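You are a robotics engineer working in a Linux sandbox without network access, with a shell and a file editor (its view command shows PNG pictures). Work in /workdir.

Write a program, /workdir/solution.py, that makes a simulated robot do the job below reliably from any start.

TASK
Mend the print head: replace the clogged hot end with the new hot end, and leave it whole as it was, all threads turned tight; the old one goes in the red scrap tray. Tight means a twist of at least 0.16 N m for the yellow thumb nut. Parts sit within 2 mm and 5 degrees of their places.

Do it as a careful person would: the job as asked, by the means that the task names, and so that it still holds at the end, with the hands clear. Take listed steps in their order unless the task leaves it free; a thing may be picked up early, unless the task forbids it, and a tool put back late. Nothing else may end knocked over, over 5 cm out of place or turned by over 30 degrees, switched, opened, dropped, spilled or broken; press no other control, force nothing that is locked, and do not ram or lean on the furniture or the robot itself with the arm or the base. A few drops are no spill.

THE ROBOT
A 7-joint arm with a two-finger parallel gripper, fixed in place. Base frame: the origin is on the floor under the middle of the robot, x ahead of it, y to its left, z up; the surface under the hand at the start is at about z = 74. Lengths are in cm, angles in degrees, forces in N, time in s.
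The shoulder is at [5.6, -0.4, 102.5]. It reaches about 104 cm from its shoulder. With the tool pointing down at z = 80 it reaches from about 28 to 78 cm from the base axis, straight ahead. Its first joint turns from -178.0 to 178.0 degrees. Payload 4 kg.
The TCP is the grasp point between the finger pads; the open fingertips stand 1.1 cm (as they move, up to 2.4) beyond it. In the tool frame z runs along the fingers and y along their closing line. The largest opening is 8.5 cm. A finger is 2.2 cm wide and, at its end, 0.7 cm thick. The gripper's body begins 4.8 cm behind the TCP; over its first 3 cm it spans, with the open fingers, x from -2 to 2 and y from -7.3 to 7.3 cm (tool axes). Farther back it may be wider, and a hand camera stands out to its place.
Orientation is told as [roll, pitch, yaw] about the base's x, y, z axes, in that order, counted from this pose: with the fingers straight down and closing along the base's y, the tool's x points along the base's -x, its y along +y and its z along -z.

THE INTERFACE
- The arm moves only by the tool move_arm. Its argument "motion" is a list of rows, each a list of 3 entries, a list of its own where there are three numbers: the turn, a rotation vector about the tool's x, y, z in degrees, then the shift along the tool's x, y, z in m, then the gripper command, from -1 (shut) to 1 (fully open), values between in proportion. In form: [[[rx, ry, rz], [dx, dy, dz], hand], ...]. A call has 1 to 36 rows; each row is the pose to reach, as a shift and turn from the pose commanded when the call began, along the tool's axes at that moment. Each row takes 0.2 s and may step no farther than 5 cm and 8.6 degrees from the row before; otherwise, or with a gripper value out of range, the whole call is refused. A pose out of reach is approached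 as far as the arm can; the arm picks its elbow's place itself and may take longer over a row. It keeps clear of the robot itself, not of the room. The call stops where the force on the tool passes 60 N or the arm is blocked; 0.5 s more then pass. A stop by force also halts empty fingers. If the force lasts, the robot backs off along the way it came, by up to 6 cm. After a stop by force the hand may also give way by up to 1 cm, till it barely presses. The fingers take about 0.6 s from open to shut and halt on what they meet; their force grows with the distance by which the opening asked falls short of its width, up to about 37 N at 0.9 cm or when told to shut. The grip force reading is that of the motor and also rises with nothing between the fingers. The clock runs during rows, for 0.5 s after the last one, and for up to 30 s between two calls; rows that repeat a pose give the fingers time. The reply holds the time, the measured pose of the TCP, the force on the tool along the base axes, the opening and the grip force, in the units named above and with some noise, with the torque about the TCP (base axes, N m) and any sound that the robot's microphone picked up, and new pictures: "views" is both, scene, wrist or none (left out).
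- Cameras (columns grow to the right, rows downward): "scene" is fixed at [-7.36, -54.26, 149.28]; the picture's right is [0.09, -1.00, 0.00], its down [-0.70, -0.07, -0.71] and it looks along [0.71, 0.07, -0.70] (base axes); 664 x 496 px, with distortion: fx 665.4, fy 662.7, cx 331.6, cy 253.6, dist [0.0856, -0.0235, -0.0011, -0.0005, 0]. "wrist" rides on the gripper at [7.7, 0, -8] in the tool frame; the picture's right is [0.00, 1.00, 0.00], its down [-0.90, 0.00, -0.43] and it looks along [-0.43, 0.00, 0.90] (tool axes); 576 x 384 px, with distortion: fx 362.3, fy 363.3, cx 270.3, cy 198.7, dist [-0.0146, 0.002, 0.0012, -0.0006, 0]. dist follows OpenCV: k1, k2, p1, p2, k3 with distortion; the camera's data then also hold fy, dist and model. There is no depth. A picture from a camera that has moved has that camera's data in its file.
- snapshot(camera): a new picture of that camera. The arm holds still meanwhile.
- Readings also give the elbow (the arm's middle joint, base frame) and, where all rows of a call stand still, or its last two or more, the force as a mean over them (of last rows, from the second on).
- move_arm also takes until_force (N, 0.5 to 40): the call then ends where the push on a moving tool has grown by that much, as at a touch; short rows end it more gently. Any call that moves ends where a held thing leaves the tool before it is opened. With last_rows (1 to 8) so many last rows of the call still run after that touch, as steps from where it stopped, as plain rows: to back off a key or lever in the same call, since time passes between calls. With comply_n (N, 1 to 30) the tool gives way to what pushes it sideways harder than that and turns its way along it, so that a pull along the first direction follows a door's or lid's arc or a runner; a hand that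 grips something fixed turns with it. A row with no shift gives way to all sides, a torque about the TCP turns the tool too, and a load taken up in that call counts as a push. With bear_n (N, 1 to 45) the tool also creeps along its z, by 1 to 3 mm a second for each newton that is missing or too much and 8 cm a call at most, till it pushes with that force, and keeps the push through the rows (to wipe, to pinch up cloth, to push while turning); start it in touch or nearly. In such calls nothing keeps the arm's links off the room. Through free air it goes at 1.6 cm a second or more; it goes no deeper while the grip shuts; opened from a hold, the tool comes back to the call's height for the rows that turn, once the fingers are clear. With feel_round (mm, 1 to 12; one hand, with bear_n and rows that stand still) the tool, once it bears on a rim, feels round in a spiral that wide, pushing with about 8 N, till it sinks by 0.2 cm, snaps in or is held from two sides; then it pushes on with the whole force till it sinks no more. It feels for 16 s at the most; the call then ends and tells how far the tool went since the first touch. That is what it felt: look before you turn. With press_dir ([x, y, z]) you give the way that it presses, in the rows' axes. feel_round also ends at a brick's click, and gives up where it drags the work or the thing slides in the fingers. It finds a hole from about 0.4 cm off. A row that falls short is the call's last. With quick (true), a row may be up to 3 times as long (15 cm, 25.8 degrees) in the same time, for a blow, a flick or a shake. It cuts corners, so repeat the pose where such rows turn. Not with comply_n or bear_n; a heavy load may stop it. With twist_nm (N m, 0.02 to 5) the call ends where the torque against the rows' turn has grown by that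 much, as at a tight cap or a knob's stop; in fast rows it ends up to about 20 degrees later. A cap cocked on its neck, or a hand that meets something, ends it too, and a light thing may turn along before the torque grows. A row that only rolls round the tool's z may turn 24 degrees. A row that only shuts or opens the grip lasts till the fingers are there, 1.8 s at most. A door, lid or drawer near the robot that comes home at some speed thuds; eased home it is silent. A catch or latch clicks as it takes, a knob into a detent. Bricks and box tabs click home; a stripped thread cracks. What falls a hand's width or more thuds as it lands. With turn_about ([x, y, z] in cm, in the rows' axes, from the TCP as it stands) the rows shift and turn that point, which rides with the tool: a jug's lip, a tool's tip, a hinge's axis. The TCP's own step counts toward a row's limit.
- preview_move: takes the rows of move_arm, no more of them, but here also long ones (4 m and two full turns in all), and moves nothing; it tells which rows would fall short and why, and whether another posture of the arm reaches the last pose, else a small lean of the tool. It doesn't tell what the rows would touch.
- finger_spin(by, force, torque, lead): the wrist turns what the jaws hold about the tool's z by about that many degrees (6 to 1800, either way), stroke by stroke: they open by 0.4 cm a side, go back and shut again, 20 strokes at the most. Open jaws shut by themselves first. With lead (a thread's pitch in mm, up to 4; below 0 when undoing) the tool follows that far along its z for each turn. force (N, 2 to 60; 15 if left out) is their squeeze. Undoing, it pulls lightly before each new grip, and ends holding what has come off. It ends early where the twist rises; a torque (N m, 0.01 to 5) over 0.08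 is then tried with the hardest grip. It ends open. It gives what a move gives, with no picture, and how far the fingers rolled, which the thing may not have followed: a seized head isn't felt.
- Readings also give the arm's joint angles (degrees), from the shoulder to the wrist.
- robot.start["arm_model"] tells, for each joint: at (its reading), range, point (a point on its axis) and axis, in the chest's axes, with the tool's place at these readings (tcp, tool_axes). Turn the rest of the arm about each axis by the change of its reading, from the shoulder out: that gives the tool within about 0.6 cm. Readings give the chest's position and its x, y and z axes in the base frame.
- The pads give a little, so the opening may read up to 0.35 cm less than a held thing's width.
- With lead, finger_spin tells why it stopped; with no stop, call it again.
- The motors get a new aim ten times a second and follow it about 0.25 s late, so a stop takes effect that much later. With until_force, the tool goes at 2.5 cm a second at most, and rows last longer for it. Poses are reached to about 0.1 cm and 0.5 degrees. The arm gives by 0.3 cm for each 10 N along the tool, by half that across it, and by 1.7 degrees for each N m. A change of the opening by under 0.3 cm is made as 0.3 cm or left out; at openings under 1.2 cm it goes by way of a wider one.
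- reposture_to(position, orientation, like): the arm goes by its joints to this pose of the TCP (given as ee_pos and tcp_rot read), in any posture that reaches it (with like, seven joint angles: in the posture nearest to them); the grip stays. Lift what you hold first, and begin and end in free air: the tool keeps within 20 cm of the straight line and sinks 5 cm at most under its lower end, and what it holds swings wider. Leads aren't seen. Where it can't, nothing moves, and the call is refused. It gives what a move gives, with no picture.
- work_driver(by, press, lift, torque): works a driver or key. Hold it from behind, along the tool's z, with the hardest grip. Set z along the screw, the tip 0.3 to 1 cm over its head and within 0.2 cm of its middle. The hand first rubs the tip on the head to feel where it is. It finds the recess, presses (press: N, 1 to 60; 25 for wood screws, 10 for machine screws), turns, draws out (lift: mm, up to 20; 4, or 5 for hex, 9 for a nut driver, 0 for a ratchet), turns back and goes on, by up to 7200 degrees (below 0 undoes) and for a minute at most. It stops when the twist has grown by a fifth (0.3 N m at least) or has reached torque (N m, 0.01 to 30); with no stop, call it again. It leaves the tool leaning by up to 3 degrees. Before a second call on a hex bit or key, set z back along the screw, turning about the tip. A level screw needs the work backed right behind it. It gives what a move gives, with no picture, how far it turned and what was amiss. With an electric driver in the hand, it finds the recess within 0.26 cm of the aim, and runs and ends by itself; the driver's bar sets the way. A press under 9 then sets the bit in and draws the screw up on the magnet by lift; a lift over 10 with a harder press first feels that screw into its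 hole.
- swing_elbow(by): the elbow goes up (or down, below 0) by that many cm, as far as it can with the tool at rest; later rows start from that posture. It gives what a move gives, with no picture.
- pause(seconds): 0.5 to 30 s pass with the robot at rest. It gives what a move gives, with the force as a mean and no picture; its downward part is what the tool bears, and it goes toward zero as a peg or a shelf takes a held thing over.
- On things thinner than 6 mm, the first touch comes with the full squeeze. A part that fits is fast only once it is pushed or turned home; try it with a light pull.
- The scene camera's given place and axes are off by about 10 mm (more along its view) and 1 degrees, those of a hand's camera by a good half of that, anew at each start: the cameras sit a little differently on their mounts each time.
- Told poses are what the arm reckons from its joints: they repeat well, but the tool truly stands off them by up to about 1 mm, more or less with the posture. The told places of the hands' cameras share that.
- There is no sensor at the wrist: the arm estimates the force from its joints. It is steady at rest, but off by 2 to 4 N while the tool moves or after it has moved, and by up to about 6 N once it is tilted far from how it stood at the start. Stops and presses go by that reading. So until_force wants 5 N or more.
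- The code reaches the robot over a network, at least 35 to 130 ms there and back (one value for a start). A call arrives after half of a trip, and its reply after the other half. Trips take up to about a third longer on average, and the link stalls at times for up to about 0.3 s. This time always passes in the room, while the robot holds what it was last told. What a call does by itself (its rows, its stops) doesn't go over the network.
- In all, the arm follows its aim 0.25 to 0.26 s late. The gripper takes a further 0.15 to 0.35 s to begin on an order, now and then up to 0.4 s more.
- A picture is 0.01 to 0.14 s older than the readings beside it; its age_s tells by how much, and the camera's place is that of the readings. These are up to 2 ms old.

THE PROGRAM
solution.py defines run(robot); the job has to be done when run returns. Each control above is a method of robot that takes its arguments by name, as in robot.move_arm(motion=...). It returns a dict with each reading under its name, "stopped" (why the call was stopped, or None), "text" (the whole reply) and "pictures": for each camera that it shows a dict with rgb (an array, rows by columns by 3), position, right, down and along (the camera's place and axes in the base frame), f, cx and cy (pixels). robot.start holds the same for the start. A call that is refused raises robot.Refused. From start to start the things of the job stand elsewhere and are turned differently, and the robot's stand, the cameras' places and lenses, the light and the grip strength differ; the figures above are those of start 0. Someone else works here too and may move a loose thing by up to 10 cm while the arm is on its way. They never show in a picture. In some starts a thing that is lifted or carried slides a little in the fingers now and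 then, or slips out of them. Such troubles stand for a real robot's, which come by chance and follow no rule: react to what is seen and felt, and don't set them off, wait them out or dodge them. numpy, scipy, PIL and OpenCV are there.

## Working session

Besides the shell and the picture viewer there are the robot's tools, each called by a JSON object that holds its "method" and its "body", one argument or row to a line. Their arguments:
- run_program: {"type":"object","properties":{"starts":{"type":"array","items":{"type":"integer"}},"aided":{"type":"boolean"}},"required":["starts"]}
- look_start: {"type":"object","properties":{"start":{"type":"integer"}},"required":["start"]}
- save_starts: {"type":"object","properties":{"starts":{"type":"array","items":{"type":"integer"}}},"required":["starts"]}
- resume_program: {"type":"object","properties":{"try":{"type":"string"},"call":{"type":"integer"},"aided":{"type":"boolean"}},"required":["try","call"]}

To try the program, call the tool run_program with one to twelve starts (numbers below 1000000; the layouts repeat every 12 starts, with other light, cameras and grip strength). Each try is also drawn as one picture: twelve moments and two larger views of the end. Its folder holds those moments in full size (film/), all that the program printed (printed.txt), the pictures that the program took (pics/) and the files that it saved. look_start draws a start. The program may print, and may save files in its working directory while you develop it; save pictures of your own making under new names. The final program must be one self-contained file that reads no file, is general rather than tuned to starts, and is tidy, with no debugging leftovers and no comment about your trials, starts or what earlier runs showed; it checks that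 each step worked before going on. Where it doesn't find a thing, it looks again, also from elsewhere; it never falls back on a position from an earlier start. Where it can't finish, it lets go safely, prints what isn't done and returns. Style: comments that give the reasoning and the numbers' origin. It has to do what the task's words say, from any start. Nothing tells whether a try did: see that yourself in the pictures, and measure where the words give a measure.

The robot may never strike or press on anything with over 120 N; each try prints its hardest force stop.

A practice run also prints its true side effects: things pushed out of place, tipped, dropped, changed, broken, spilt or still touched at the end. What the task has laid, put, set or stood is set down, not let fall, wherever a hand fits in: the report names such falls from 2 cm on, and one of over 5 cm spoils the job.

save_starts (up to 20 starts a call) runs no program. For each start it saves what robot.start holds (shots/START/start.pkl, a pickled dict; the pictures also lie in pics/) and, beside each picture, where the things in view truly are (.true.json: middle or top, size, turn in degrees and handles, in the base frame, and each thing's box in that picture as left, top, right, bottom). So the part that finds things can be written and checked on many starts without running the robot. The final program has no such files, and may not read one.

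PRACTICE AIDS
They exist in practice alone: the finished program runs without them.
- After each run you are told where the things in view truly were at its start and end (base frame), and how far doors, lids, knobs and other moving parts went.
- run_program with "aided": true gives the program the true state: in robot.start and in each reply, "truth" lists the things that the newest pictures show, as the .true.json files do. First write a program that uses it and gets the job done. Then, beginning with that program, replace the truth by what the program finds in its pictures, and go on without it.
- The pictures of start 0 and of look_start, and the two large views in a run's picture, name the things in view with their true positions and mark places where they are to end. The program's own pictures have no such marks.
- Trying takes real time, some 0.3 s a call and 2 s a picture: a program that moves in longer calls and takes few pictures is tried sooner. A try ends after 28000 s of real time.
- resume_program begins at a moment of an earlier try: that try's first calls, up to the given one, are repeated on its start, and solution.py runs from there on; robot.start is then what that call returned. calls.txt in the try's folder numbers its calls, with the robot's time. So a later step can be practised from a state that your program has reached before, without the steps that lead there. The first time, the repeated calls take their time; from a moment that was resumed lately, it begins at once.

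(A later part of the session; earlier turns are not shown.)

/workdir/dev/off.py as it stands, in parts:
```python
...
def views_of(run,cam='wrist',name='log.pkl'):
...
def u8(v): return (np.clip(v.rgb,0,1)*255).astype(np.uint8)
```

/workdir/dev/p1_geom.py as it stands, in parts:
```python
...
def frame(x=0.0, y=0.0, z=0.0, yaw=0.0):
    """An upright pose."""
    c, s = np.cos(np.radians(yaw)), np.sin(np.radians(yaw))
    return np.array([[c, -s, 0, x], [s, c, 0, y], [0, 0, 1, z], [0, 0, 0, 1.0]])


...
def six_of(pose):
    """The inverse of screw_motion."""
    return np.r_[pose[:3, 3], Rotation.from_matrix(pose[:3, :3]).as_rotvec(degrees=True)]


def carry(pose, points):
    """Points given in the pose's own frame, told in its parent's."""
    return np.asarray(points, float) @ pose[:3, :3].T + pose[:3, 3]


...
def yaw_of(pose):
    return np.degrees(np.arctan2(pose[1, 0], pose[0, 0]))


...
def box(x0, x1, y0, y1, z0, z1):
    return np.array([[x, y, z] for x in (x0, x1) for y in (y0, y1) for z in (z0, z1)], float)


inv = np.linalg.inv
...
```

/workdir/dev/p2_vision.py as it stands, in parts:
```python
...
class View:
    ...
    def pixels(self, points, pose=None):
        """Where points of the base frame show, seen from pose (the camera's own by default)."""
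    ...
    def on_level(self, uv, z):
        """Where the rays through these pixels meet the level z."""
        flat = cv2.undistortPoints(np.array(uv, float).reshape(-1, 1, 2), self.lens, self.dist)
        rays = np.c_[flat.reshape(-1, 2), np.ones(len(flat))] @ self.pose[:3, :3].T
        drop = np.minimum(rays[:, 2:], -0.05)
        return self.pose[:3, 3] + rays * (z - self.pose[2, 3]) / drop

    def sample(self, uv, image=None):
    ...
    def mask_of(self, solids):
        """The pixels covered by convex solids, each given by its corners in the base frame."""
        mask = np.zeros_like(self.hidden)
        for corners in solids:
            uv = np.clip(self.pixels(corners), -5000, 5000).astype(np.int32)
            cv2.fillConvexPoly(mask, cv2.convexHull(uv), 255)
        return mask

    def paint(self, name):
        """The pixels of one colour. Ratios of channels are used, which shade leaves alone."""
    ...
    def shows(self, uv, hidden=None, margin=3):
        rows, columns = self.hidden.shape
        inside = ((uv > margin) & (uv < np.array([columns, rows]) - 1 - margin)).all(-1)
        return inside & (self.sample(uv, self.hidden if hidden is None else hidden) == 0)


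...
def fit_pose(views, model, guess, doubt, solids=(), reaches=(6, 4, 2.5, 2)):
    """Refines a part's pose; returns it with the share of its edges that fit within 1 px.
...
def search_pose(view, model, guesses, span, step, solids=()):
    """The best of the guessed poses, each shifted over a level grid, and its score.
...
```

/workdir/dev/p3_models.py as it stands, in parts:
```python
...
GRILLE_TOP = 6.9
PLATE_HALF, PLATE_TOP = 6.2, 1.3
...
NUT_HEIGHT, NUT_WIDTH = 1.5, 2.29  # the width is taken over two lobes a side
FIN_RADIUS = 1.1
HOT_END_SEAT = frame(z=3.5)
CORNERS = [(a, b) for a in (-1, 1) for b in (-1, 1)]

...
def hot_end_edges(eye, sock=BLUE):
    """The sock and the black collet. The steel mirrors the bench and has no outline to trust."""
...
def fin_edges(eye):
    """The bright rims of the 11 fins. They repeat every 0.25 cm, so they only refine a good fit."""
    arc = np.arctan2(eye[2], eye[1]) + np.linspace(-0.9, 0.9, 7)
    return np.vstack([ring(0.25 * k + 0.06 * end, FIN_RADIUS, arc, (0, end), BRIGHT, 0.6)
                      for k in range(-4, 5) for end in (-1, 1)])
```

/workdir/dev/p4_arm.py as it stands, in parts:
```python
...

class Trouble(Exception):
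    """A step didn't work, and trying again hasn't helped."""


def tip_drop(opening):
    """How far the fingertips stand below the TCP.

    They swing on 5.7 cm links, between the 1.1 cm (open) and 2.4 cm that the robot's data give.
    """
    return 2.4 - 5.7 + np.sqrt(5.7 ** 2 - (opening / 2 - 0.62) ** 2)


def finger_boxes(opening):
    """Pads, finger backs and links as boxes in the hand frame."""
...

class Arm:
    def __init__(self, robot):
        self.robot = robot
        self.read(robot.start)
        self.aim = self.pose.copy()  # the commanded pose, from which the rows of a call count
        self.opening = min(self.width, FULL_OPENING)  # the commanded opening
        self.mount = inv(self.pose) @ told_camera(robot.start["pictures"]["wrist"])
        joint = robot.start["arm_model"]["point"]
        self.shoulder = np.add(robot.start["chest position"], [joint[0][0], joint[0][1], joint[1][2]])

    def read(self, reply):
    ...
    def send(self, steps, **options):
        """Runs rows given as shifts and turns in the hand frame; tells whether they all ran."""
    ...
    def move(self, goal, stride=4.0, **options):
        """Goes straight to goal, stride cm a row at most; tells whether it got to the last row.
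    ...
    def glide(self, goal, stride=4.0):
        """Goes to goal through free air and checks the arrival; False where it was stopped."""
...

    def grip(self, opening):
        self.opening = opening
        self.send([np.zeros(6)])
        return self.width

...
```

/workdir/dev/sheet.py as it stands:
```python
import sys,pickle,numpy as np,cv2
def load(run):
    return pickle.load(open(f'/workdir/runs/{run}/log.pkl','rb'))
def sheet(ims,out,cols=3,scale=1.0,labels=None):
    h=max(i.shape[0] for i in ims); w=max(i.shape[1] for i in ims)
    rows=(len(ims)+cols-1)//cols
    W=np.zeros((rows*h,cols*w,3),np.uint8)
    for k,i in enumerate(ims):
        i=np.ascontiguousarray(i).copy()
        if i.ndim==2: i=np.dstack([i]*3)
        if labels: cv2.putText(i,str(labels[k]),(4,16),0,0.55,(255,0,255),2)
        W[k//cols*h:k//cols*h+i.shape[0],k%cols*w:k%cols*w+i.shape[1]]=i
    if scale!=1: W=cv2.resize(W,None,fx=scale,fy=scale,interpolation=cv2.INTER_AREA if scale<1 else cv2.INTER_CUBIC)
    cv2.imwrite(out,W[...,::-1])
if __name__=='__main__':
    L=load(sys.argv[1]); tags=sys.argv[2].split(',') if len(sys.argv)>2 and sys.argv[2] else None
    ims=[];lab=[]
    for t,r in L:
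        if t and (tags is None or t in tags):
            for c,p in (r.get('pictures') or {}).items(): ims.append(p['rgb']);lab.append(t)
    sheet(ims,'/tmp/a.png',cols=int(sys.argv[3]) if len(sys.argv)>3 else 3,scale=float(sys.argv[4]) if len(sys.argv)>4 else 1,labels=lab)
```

View /tmp/a.png

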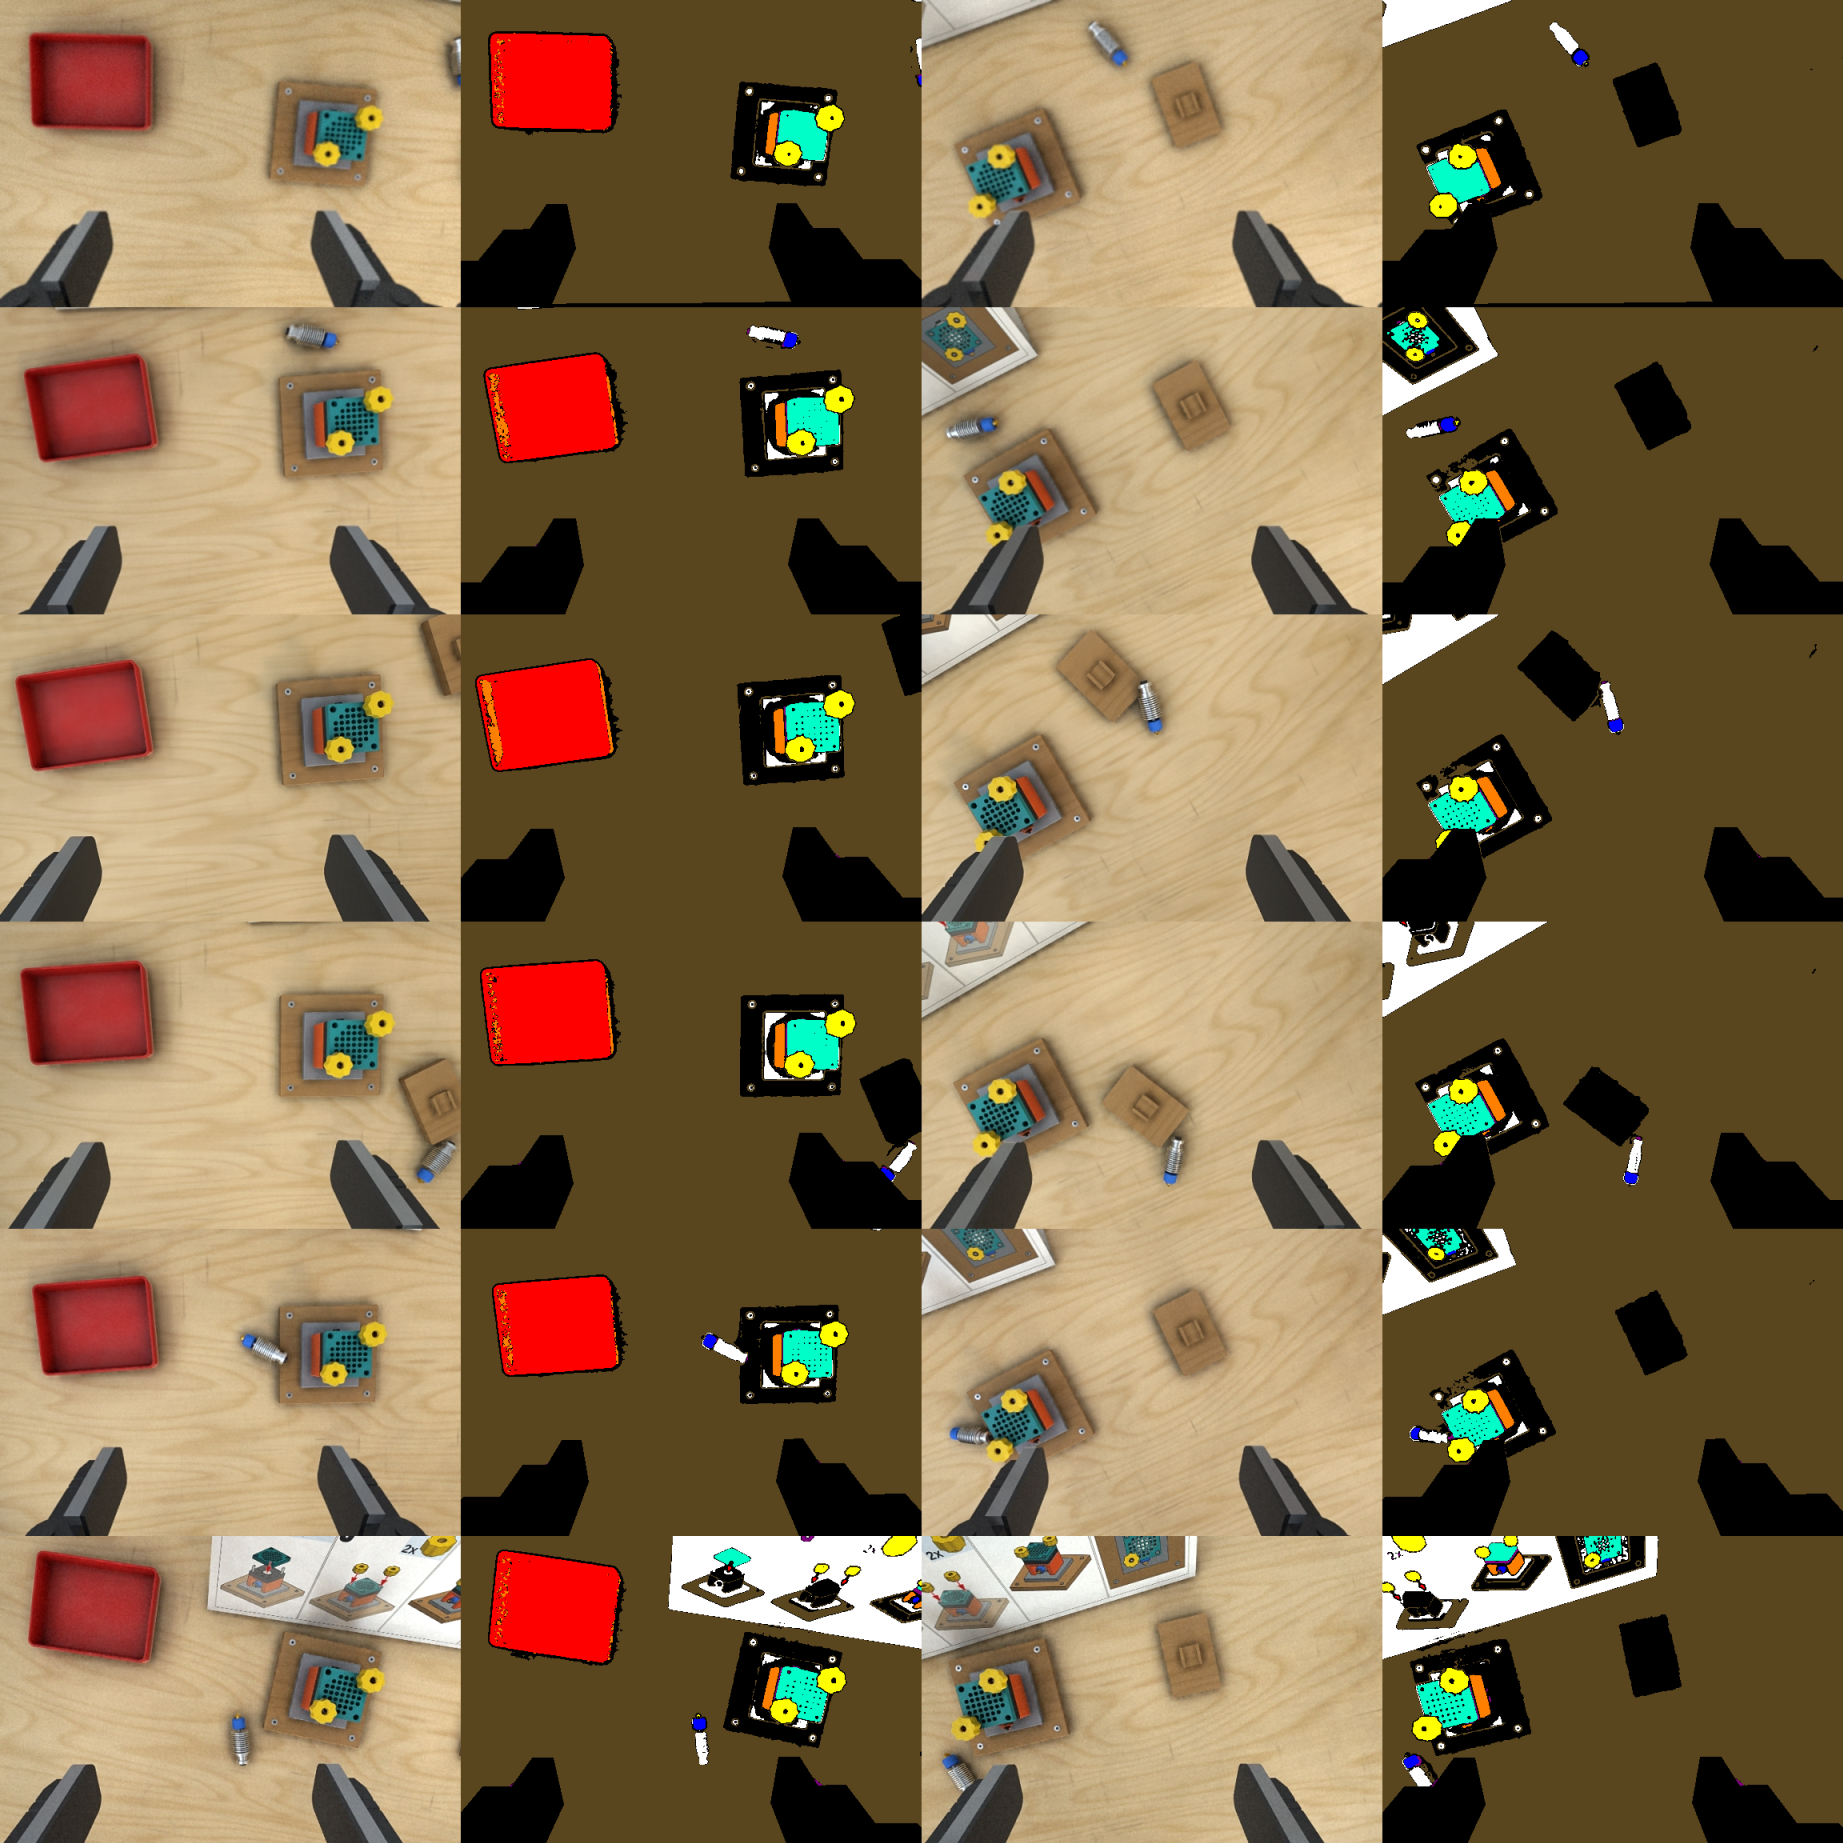

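```bash
cd /workdir && ls runs/007_start7; grep -n "def run" -A70 runs/007_start7/solution.py 2>/dev/null | head -120; cat runs/007_start7/printed.txt | head -70 | cut -c1-220
```

```text
calls.txt
film
film.png
log.pkl
pics
printed.txt
solution.py
48:def run(robot):
49-    import time
50-    a = Arm(robot); a.hand=-1
51-    c=np.array([69,-5.]); H=rz(0)
52-    def at(x, y, z): return np.array([c[0], c[1], 0]) + H @ [x, y, z]
53-    def nuts(): print([(t['centre'],t['yaw'],t['tilt']) for t in a.r['truth'] if 'nut' in t['name']])
54-    a.go(at(-14,10,87), rz(-90)@DOWN); a.go(at(-14,10,77)); 
55-    a.go(at(-14,10,75.5), until_force=6); a.show('touch'); a.grip(4); a.go(at(-14,10,86)); a.snap('nut on table'); nuts()
56-    a.go(at(2,-2,86), rz(180)@DOWN); a.go(at(2,-2,86), rz(40)@DOWN); print(a.r['text'])
57-    a.grip(3.6); a.go(at(2,-2,83.4)); a.show('at')
58-    g=lambda w: w/8.5*2-1
59-    for k in range(10):
60-        t0=time.time()
61-        a.grip(1.9); a.show('grip')
62-        n=13; ang=-300
63-        rows=[[[0,0,ang*i/n],[0,0,-0.0007*300/360*i/n],a.hand] for i in range(1,n+1)]
64-        a.take(robot.move_arm(motion=rows)); a.show('turn'); print(a.r['joint angles']); a.snap('x') if k==0 else 0
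65-        a.take(robot.move_arm(motion=[[[0,0,0],[0,0,-0.002],a.hand]]*2)); a.show('pull')
66-        if a.r['wrist_force'][2]>-2.5 and k>5: break
67-        a.take(robot.move_arm(motion=[[[0,0,0],[0,0,0.002],a.hand]]))
68-        a.grip(3.6)
69-        rows=[[[0,0,-ang*i/n],[0,0,0],a.hand] for i in range(1,n+1)]
70-        a.take(robot.move_arm(motion=rows)); a.show('back'); print(time.time()-t0)
71-    a.go(a.p+[0,0,3]); a.show('up'); a.snap('up'); nuts()
72-    a.save()
touch t 274.7 p [55.01, 5.04, 76.65] rot [0.0, -0.2, -89.7] F [-0.2, -0.1, 1.6] T [0.0, -0.08, -0.05] w 2.45 ff 42.6 stop stopped in row 1: the force on the tool changed by as much as was asked; the commanded pose now li
[([55.0, 5.1, 74.7], -4.0, 0), ([71.0, -7.0, 81.6], -90.0, 0)]
t: 284.5
ee_pos: [70.9, -7.01, 86.04]
tcp_rot: [-0.2, -0.3, 40.1]
wrist_force: [0.0, 1.3, 0.0]
torque: [-0.15, -0.05, -0.02]
gripper_width: 4.01
finger_force: 0.1
joint angles: [5.1, 57.9, 31.2, 51.2, -27.0, 76.3, -120.4]
elbow: [41.68, 2.49, 124.49]
joints allow a turn about the tool's z of: [60.0, -330.0]
chest position: [-0.01, 0.02, 102.47]
chest axes: [[1.0, 0.0, 0.0], [0.0, 1.0, 0.0], [0.0, 0.0, 1.0]]
at t 286.8 p [71.06, -6.99, 83.38] rot [-0.2, -0.3, 40.1] F [0.3, 0.7, -1.3] T [-0.1, 0.15, 0.02] w 3.6 ff 0.1 stop None
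grip t 288.1 p [71.06, -6.98, 83.38] rot [-0.1, -0.3, 40.1] F [-0.1, 0.9, -0.8] T [-0.12, 0.06, -0.01] w 2.4 ff 24.1 stop None
turn t 293.4 p [71.05, -7.03, 83.43] rot [0.1, -0.5, -19.7] F [0.4, -0.3, 1.0] T [-0.08, 0.05, 0.1] w 2.4 ff 23.8 stop None
[-25.2, 70.3, -63.8, 50.6, 58.4, 83.4, 141.2]
pull t 294.6 p [71.05, -7.02, 83.43] rot [0.1, -0.5, -19.8] F [1.6, 0.0, -3.1] T [0.04, 0.04, 0.09] w 2.4 ff 24.0 stop None
back t 301.9 p [71.04, -6.98, 83.43] rot [-0.4, -0.2, 39.7] F [1.1, 0.6, -0.3] T [-0.09, 0.16, 0.04] w 3.6 ff 0.0 stop None
22.319462776184082
grip t 303.3 p [71.03, -7.0, 83.4] rot [-0.5, -0.1, 40.3] F [1.8, -0.2, -0.4] T [0.03, 0.1, 0.0] w 2.4 ff 20.0 stop None
turn t 308.6 p [71.02, -7.0, 83.46] rot [-0.2, -0.5, -19.9] F [0.4, 0.9, -1.1] T [-0.05, 0.06, -0.03] w 2.35 ff 19.6 stop None
[-24.9, 70.2, -63.5, 50.5, 58.3, 83.5, 140.9]
pull t 309.6 p [71.02, -7.0, 83.46] rot [-0.1, -0.5, -20.1] F [1.5, 1.0, -5.4] T [-0.12, 0.06, -0.02] w 2.35 ff 19.1 stop None
back t 318.4 p [71.04, -7.03, 83.5] rot [-0.3, -0.4, 39.9] F [1.6, 1.0, -1.8] T [-0.12, 0.23, 0.11] w 3.67 ff 0.0 stop None
16.964860439300537
grip t 320.0 p [71.02, -6.99, 83.47] rot [-0.2, 0.0, 39.9] F [1.5, 0.7, -0.6] T [-0.12, 0.2, 0.09] w 2.33 ff 20.4 stop None
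turn t 325.4 p [70.97, -6.98, 83.53] rot [-0.1, -0.5, -20.0] F [-0.1, 0.1, -1.5] T [-0.15, 0.12, 0.14] w 2.28 ff 19.6 stop None
[-24.8, 69.5, -62.0, 50.7, 56.7, 82.8, 141.3]
pull t 326.4 p [70.97, -6.99, 83.53] rot [0.0, -0.4, -20.2] F [1.1, 0.6, -5.6] T [-0.17, 0.08, 0.15] w 2.28 ff 19.2 stop None
back t 333.8 p [71.03, -6.95, 83.62] rot [-0.3, -0.1, 39.8] F [0.7, 0.8, 1.1] T [-0.1, 0.12, -0.01] w 3.55 ff 0.1 stop None
16.931467533111572
grip t 335.2 p [71.05, -6.99, 83.58] rot [-0.4, -0.1, 39.9] F [0.6, 0.1, 0.1] T [-0.05, 0.12, -0.06] w 2.4 ff 20.1 stop None
turn t 340.4 p [71.02, -7.02, 83.62] rot [0.1, -0.5, -19.9] F [0.8, 0.9, 0.0] T [-0.06, 0.36, 0.13] w 2.4 ff 19.9 stop None
[-24.8, 69.4, -61.6, 50.6, 56.2, 82.6, 141.7]
pull t 341.4 p [71.02, -7.02, 83.62] rot [0.1, -0.5, -20.0] F [1.6, 0.5, -4.4] T [-0.05, 0.3, 0.1] w 2.4 ff 20.1 stop None
back t 348.8 p [71.04, -6.95, 83.71] rot [-0.4, 0.0, 39.8] F [0.4, 0.6, -0.3] T [-0.07, -0.04, 0.03] w 3.6 ff 0.0 stop None
15.464827537536621
grip t 350.0 p [71.06, -6.98, 83.57] rot [-0.3, 0.0, 39.9] F [-0.7, 0.2, -1.0] T [-0.07, -0.17, 0.0] w 2.4 ff 20.3 stop None
turn t 355.2 p [71.03, -7.01, 83.65] rot [0.1, -0.3, -19.8] F [-0.1, 2.2, 0.4] T [-0.25, 0.13, -0.06] w 2.35 ff 19.6 stop None
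[-24.7, 69.5, -61.7, 50.2, 56.2, 83.0, 141.9]
pull t 356.2 p [71.03, -7.01, 83.65] rot [0.1, -0.3, -20.0] F [1.0, 1.9, -4.2] T [-0.26, 0.11, -0.05] w 2.35 ff 19.9 stop None
back t 363.7 p [71.04, -7.03, 83.62] rot [-0.5, 0.0, 40.0] F [1.2, 2.4, -0.2] T [-0.26, 0.11, 0.01] w 3.55 ff 0.1 stop None
9.993794679641724
grip t 365.0 p [71.01, -7.0, 83.72] rot [-0.4, 0.0, 40.0] F [0.3, 2.5, 0.6] T [-0.2, 0.07, -0.03] w 2.28 ff 21.2 stop None
turn t 370.2 p [70.98, -6.98, 83.77] rot [0.1, -0.4, -19.6] F [-2.2, 2.9, 1.0] T [-0.37, -0.05, 0.02] w 2.28 ff 19.5 stop None
[-25.4, 70.9, -66.4, 50.3, 60.5, 84.9, 140.7]
pull t 371.2 p [70.98, -6.97, 83.77] rot [0.0, -0.4, -19.9] F [0.4, 2.1, -1.9] T [-0.34, -0.01, 0.04] w 2.28 ff 19.8 stop None
back t 378.4 p [71.03, -7.03, 83.8] rot [-0.4, -0.1, 39.7] F [0.6, -0.8, 0.4] T [0.07, 0.09, 0.0] w 3.55 ff 0.0 stop None
13.208024740219116
grip t 379.6 p [71.02, -6.99, 83.75] rot [-0.3, -0.1, 40.3] F [0.9, 0.2, 0.2] T [0.0, 0.15, 0.03] w 2.4 ff 20.2 stop None
turn t 384.8 p [71.0, -7.02, 83.81] rot [0.1, -0.4, -19.8] F [-0.2, 1.6, 0.5] T [-0.13, 0.13, 0.01] w 2.4 ff 20.3 stop None
[-25.4, 70.9, -66.2, 50.3, 60.3, 84.8, 140.6]
pull t 385.8 p [71.0, -7.01, 83.82] rot [0.1, -0.4, -20.0] F [1.0, 1.2, -4.0] T [-0.14, 0.13, 0.01] w 2.4 ff 20.6 stop None
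back t 393.1 p [71.04, -6.99, 83.82] rot [-0.4, -0.2, 39.8] F [-0.7, 1.3, -0.9] T [-0.23, -0.09, 0.0] w 3.6 ff 0.1 stop None
9.541658639907837
grip t 394.5 p [71.01, -7.0, 83.79] rot [-0.3, -0.2, 40.0] F [-1.1, 1.6, -0.1] T [-0.23, -0.08, -0.01] w 2.4 ff 20.3 stop None
turn t 399.7 p [71.04, -7.0, 83.86] rot [0.2, -0.4, -19.7] F [0.4, 0.3, 0.1] T [-0.06, -0.01, 0.03] w 2.4 ff 20.6 stop None
[-25.4, 70.8, -66.2, 50.2, 60.3, 84.8, 140.8]
pull t 400.7 p [71.03, -6.99, 84.07] rot [0.2, -0.4, -19.8] F [-0.1, 1.0, 0.9] T [-0.21, -0.08, 0.03] w 2.4 ff 20.8 stop None
up t 401.5 p [70.99, -7.0, 87.06] rot [0.2, -0.4, -19.8] F [1.2, 1.5, 0.1] T [-0.33, 0.28, 0.07] w 2.4 ff 20.7 stop None
[([55.0, 5.1, 74.7], -4.0, 0), ([71.0, -7.0, 85.4], 151.0, 1)]
```

```bash
cd /workdir && python3 - <<'E'
exec(open('/workdir/dev/off.py').read())
V,d=views_of('010_start22','scene')
W,d=views_of('010_start22')
sheet([u8(V[-1]),u8(V[0])],'/tmp/a.png',2,1.4)
print(W[-1].r['text'][:1500])
E
```

```text
t: 55.7
ee_pos: [61.04, 7.93, 87.95]
tcp_rot: [0.2, 20.2, -171.5]
wrist_force: [-0.4, 0.1, -0.4]
mean force: [-0.27, -0.03, -0.49]
torque: [0.02, -0.26, 0.06]
gripper_width: 8.51
finger_force: 0.1
joint angles: [2.1, 31.9, -8.8, 101.2, 10.9, 27.3, -9.1]
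elbow: [28.2, 0.3, 138.18]
joints allow a turn about the tool's z of: [230.0, -230.0]
chest position: [0.0, -0.0, 102.48]
chest axes: [[1.0, 0.0, 0.0], [0.0, 1.0, 0.0], [0.0, 0.0, 1.0]]
```

View /tmp/a.png

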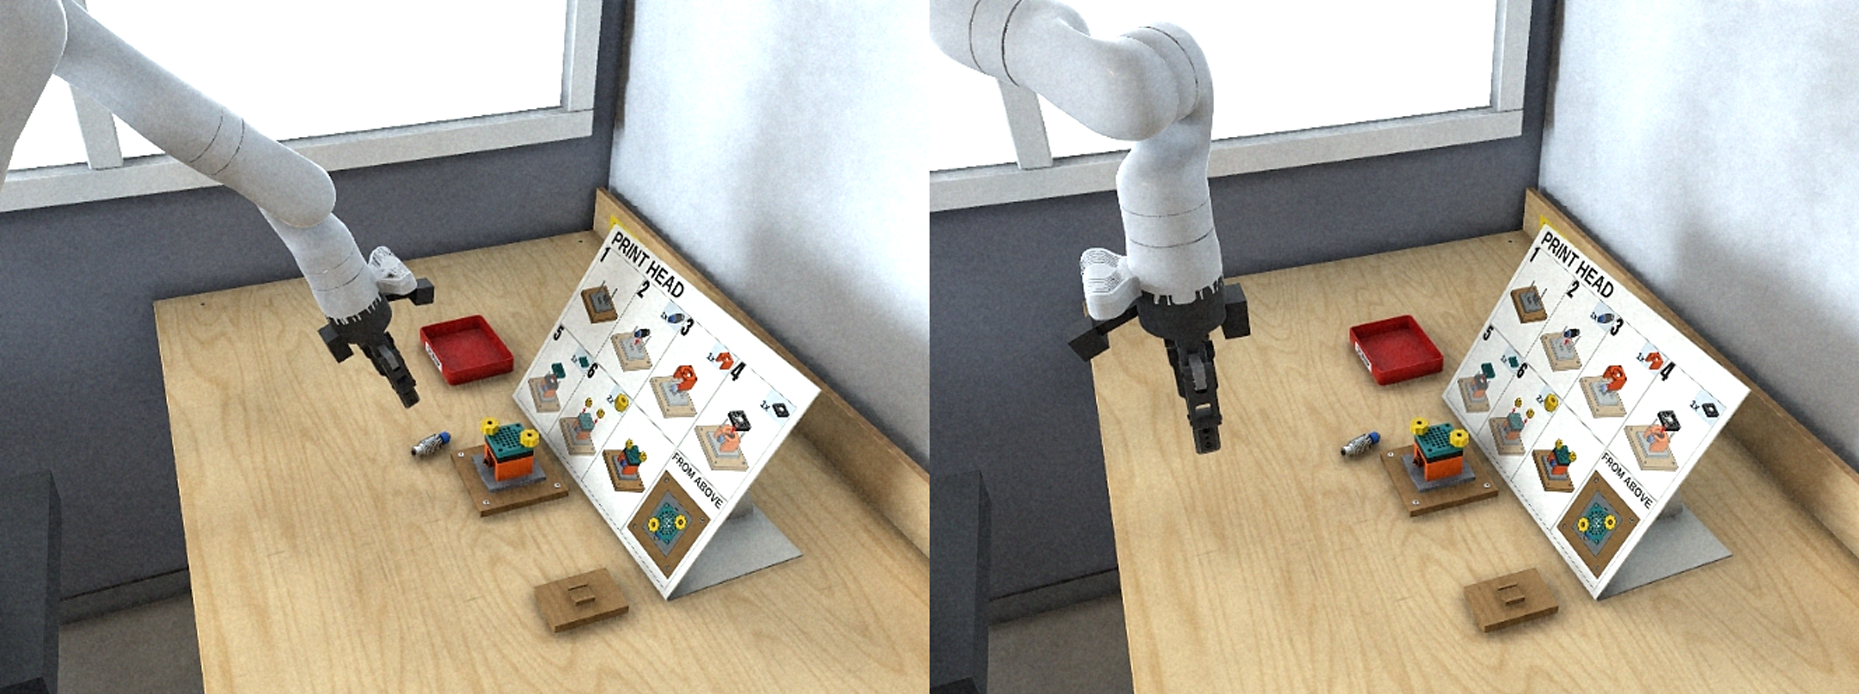

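```bash
cd /workdir && cat >> dev/p3_models.py <<'E'


def fine_hot_end_edges(eye):
    return np.vstack([hot_end_edges(eye), fin_edges(eye)])


class Part:
    """A loose part: how it looks, how it is held, and where it belongs."""

    def __init__(self, name, model, corners, seat, colour, patch, area, period, hold, width):
        self.name = name
        self.model = model
        self.corners = corners  # of a box round it
        self.seat = seat  # its pose in the head's frame
        self.colour, self.patch, self.area = colour, patch, area  # a patch: its middle and cm2
        self.period = period  # the turn after which it looks the same
        self.hold = hold  # the hand's pose in its frame, as it is put in
        self.width = width  # between the fingers
        self.pose = None  # where it was last seen or put


def flat_part(name, model, colour, foot, height, tips):
    """A 5 x 5 cm layer of the stack, held with the fingertips that high over its foot."""
    return Part(name, model, box(-2.5, 2.5, -2.5, 2.5, 0, height), frame(z=foot), colour, (0, 0, height),
                (14, 50), 360 if colour == "orange" else 90, frame(z=tips + tip_drop(5.0), yaw=180), 5.0)


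def thumb_nut(x, y):
    return Part("thumb nut", nut_edges, box(-1.25, 1.25, -1.25, 1.25, 0, NUT_HEIGHT), frame(x, y, GRILLE_TOP),
                "yellow", (0, 0, 1.1), (2.5, 9), 45, frame(z=0.25 + tip_drop(NUT_WIDTH), yaw=202.5), NUT_WIDTH)


def hot_end(name, model, colour, patch, area):
    return Part(name, model, box(-3.6, 3.0, -1.1, 1.1, -1.1, 1.1), HOT_END_SEAT, colour, patch, area, 360,
                frame(z=tip_drop(2 * FIN_RADIUS) - 0.65, yaw=180), 2 * FIN_RADIUS)
E
python3 - <<'E'
s=open('/workdir/dev/p4_arm.py').read()
s=s.replace('''class Arm:
''','''def hand_points(opening):
    """Points all over the underside of the hand, with 0.15 cm to spare sideways.

    The three boxes over the fingers are the camera, its counterpart and the wrist.
    """
    points = []
    for corners in finger_boxes(opening) + [box(-10.3, -2, -2.2, 2.2, 6.5, 12), box(2, 7.5, -2.2, 2.2, 8.5, 14),
                                            box(-9, 5, -5, 5, 13, 20)]:
        low, high = corners.min(0), corners.max(0)
        points += [(x, y, low[2]) for x in np.linspace(low[0] - 0.15, high[0] + 0.15, 7)
                   for y in np.linspace(low[1] - 0.15, high[1] + 0.15, 5)]
    return np.array(points)


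class Arm:
''')
s=s.replace('''class Trouble(Exception):
    """A step didn't work, and trying again hasn't helped."""
''','''class Trouble(Exception):
    """A step didn't work, and trying again hasn't helped."""


class Slipped(Exception):
    """The part is no longer between the fingers."""
''')
s=s.replace('''    def grip(self, opening):''','''    def settle(self, goal, within=0.04):
        """Goes to goal as nearly as the readings can tell.

        The joints stick on steps under 0.07 cm, so each new try comes down from 0.4 cm above.
        """
        arrived = self.glide(goal, 2.0)
        for _ in range(4):
            if not arrived or np.linalg.norm((self.pose - goal)[:2, 3]) < within:
                break
            self.move(frame(z=0.4) @ goal)
            arrived = self.glide(goal)
        return arrived

    def roll(self, angle, lift=0.0, stride=23.0, **options):
        """Turns about the hand's own axis (counter-clockwise from above), rising by lift."""
        count = int(abs(angle) / stride) + 1
        return self.send([np.array([0, 0, lift, 0, 0, angle]) * (k + 1) / count for k in range(count)], **options)

    def holds(self):
        """Empty fingers go to the opening asked."""
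        return self.width > self.opening + 0.2

    def grip(self, opening):''')
open('/workdir/dev/p4_arm.py','w').write(s)

s=open('/workdir/dev/p5_find.py').read()
s+='''

def spot_part(view, part, level, near):
    """The pose of a part that lies on a level, as one picture shows it; the one next to near."""
    height = level - part.corners[:, 2].min()
    patches = view.patches(part.colour, height + part.patch[2], part.area[0])
    for middle, area in sorted(patches, key=lambda patch: np.linalg.norm(patch[0] - near[:3, 3]))[:5]:
        if area > part.area[1]:
            continue
        yaws = yaw_of(near) + np.arange(-part.period / 2, part.period / 2, 4)
        guesses = [frame(*middle[:2], height, yaw) @ frame(-part.patch[0]) for yaw in yaws]
        guess, score = search_pose(view, part.model, guesses, 0.6, 0.1)
        pose, share = fit_pose([view], part.model, guess, [0.3, 0.3, 0.03, 0, 0, 4], reaches=(4, 3, 2))
        note('spot', part.name, area, score, share)
        if share > 0.55:
            return pose
    return None


def spot_tray(view, bench):
    """The scrap tray's pose, with x across it, from its red outline at the rim's height."""
    mask = cv2.morphologyEx(view.paint("red").astype(np.uint8), cv2.MORPH_CLOSE, np.ones((9, 9)))
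    for outline in cv2.findContours(mask, cv2.RETR_EXTERNAL, cv2.CHAIN_APPROX_NONE)[0]:
        if len(outline) > 50:
            middle, (a, b), yaw = cv2.minAreaRect(view.on_level(outline, bench + TRAY_RIM)[:, :2].astype(np.float32))
            note('tray', a, b)
            if abs(min(a, b) - TRAY_SIZE[0]) < 1.3 and abs(max(a, b) - TRAY_SIZE[1]) < 1.3:
                return frame(*middle, bench, yaw if a < b else yaw + 90)
    return None


def spot_card(view, head):
    """The card's foot as a pose (x pointing under the card) and its two ends along y, or None."""
    bench = head[2, 3]
    white = cv2.morphologyEx(view.paint("white").astype(np.uint8), cv2.MORPH_CLOSE, np.ones((5, 5)))
    outlines = [o for o in cv2.findContours(white, cv2.RETR_EXTERNAL, cv2.CHAIN_APPROX_NONE)[0] if len(o) > 60]
    best, longest = None, 8.0  # nothing else that is white has so long a straight edge
    for outline in outlines:
        points = view.on_level(outline[view.shows(outline[:, 0].astype(float)), 0], bench) if len(outline) else []
        for turn in np.arange(-35, 35.1, 1.0):
            foot = head @ frame(yaw=turn)
            x, y, _ = carry(inv(foot), points).T
            on = y[x < x.min() + 0.35]
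            if np.ptp(on) > longest and len(on) > 5 * np.ptp(on):
                best, longest = (foot @ frame(x.min()), y.min(), y.max()), np.ptp(on)
    return best


class Ground:
    """How high things stand on the bench, as far as the given pictures tell."""

    def __init__(self, head, views, cards, spared=()):
        self.head, self.views, self.cards = head, views, cards
        self.bare = [np.uint8(view.paint("bench")) | view.mask_of(spared) for view in views]
        self.tall = [np.uint8(view.paint("red") | view.paint("orange")) for view in views]

    def heights(self, points):
        feet = np.c_[points[:, :2], np.full(len(points), self.head[2, 3])]
        heights = np.full(len(points), 3.3)  # the tray's rim and the shroud; also what wasn't seen
        for view, bare, tall in zip(self.views, self.bare, self.tall):
            uv = view.pixels(feet).round()
            seen = np.where(view.sample(uv, bare) > 0, 0, np.where(view.sample(uv, tall) > 0, 3.3, 1.4))
            heights = np.where(view.shows(uv), np.minimum(heights, seen), heights)
        x, y, _ = abs(carry(inv(self.head), feet)).T
        for half_x, half_y, top in ((PLATE_HALF, PLATE_HALF, PLATE_TOP), (4.0, 3.6, 2.0), (3.3, 3.3, 8.5)):
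            heights[(x < half_x) & (y < half_y)] = top
        for foot, right, left in self.cards:
            x, y, _ = carry(inv(foot), feet).T
            heights = np.maximum(heights, np.minimum(x + 0.5, 14) * CARD_SLOPE * ((y > right - 2) & (y < left + 2)))
        return heights

    def clearance(self, points):
        return (points[:, 2] - self.head[2, 3] - self.heights(points)).min()
'''
open('/workdir/dev/p5_find.py','w').write(s)
s=open('/workdir/dev/p3_models.py').read()
s=s.replace('''CORNERS = [''','''TRAY_SIZE, TRAY_RIM, TRAY_FLOOR = (11.0, 14.0), 2.8, 0.4
CARD_SLOPE = 2.0  # an A3 sheet whose top stands 26.6 cm high
CORNERS = [''')
open('/workdir/dev/p3_models.py','w').write(s)
E
cat >> dev/off.py <<'E'
def note(*a): print('   ',*[np.round(x,2) if isinstance(x,(float,np.floating,np.ndarray)) else x for x in a])
E
cat > /tmp/t4.py <<'E'
exec(open('/workdir/dev/off.py').read())
new=hot_end('new',hot_end_edges,'blue',(-2.4,0,0),(0.8,4))
for s in range(12,24):
    V,d=views_of(f'010_start{s}'); H=d['head']
    T=[t for _,_,r in d['log'] for t in (r.get('truth') or []) if t['name']=='red scrap tray' and 'centre' in t][-1]
    p=spot_tray(V[-3],H[2,3]); print(s,six_of(p) if p is not None else None,T['centre'],T['yaw'])
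    for v in [V[1]]+V[-3:]:
        c=spot_card(v,H)
        if c: print('    card',six_of(inv(H)@c[0])[[0,5]],round(c[1],1),round(c[2],1))
    for v in V[-3:]: spot_part(v,new,H[2,3],H)
E
python3 /tmp/t4.py
```

```text
    tray 14.15 10.89
12 [ 68.452 -34.852  74.034   0.      0.    137.944] [68.6, -34.6, 75.4] -132.0
    card [18.772 -2.   ] -10.1 5.7
    card [18.648 -2.   ] -20.4 -0.4
    spot new 1.81 0.96 0.95
    spot new 1.83 1.0 0.98
    tray 10.91 13.91
13 [72.975 13.88  73.994  0.     0.     2.946] [73.0, 14.0, 75.4] -87.0
    card [17.913  5.   ] -0.3 21.5
    card [18.004  6.   ] -13.3 2.2
    card [18.163  5.   ] -13.7 -3.6
    spot new 1.8 1.0 0.86
    spot new 1.89 1.0 1.0
    tray 14.09 10.91
14 [ 61.404 -41.859  74.004   0.      0.    137.828] [61.5, -41.7, 75.4] -132.0
    card [14.987 -3.   ] -8.8 27.8
    card [15.052 -2.   ] -8.8 7.4
    card [14.93 -2.  ] -11.0 19.3
    spot new 1.89 1.0 0.87
    spot new 2.06 0.95 0.62
    spot new 1.88 0.99 1.0
    tray 13.96 10.9
15 [ 61.443 -41.783  74.004   0.      0.    137.955] [61.5, -41.7, 75.4] -132.0
    card [18.679  1.   ] 3.1 21.4
    card [18.598  0.   ] -12.1 3.3
    spot new 1.68 1.0 0.95
    spot new 1.71 0.96 0.87
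    tray 10.85 13.96
16 [72.939  3.835 74.024  0.     0.     3.131] [73.0, 4.0, 75.4] -87.0
    card [ 13.995 -11.   ] -18.1 23.8
    card [ 13.886 -11.   ] -22.6 8.6
    spot new 1.39 1.0 0.98
    spot new 1.84 1.0 0.98
    spot new 1.84 1.0 1.0
    tray 10.91 14.08
17 [73.064 13.808 73.974  0.     0.     2.687] [73.0, 14.0, 75.4] -87.0
    card [15.396  2.   ] -15.6 11.8
    card [15.395  3.   ] -17.2 5.0
    spot new 1.18 0.99 1.0
    spot new 1.67 0.99 1.0
    spot new 1.83 0.96 0.97
    tray 14.04 10.9
18 [ 61.453 -41.824  73.964   0.      0.    137.769] [61.5, -41.7, 75.4] -132.0
    card [14.614  7.   ] -5.4 9.7
    card [14.644  8.   ] -16.9 5.8
    spot new 1.86 1.0 0.84
    spot new 1.86 0.99 1.0
    tray 10.85 14.05
19 [72.966 23.752 74.024  0.     0.     2.999] [73.0, 24.0, 75.4] -87.0
    card [15.002  2.   ] -18.3 12.0
    card [14.96  2.  ] -15.1 10.2
    card [14.981  2.   ] -18.0 5.2
    spot new 2.05 0.99 0.52
    spot new 1.86 1.0 1.0
    spot new 1.92 1.0 1.0
    tray 10.9 14.16
20 [72.922 13.682 74.004  0.     0.     3.102] [73.0, 14.0, 75.4] -87.0
    card [16.676 -7.   ] -9.8 29.5
    card [16.626 -7.   ] -9.6 8.6
    spot new 1.75 0.93 0.93
    spot new 1.07 0.88 0.52
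    spot new 1.74 0.9 0.84
    tray 10.9 14.16
21 [72.952 28.774 74.004  0.     0.     3.133] [73.0, 29.0, 75.4] -87.0
    card [20.199  7.   ] 6.9 26.3
    spot new 2.07 1.0 0.79
    spot new 1.92 1.0 1.0
    tray 10.94 14.23
22 [78.132 28.717 73.984  0.     0.     2.981] [78.0, 29.0, 75.4] -87.0
    card [7.863 3.   ] -33.3 22.6
    card [7.855 3.   ] -16.6 16.3
    card [7.951 3.   ] -28.0 9.2
    spot new 1.75 1.0 0.91
    spot new 2.03 1.0 1.0
    spot new 1.86 1.0 0.97
    tray 10.89 13.92
23 [72.942 13.925 73.904  0.     0.     3.05 ] [73.0, 14.0, 75.4] -87.0
    card [17.687  3.   ] -0.5 22.3
    card [17.783  4.   ] -12.8 5.1
    spot new 2.32 1.0 0.6
    spot new 1.71 1.0 0.86
    spot new 1.86 1.0 0.98
```

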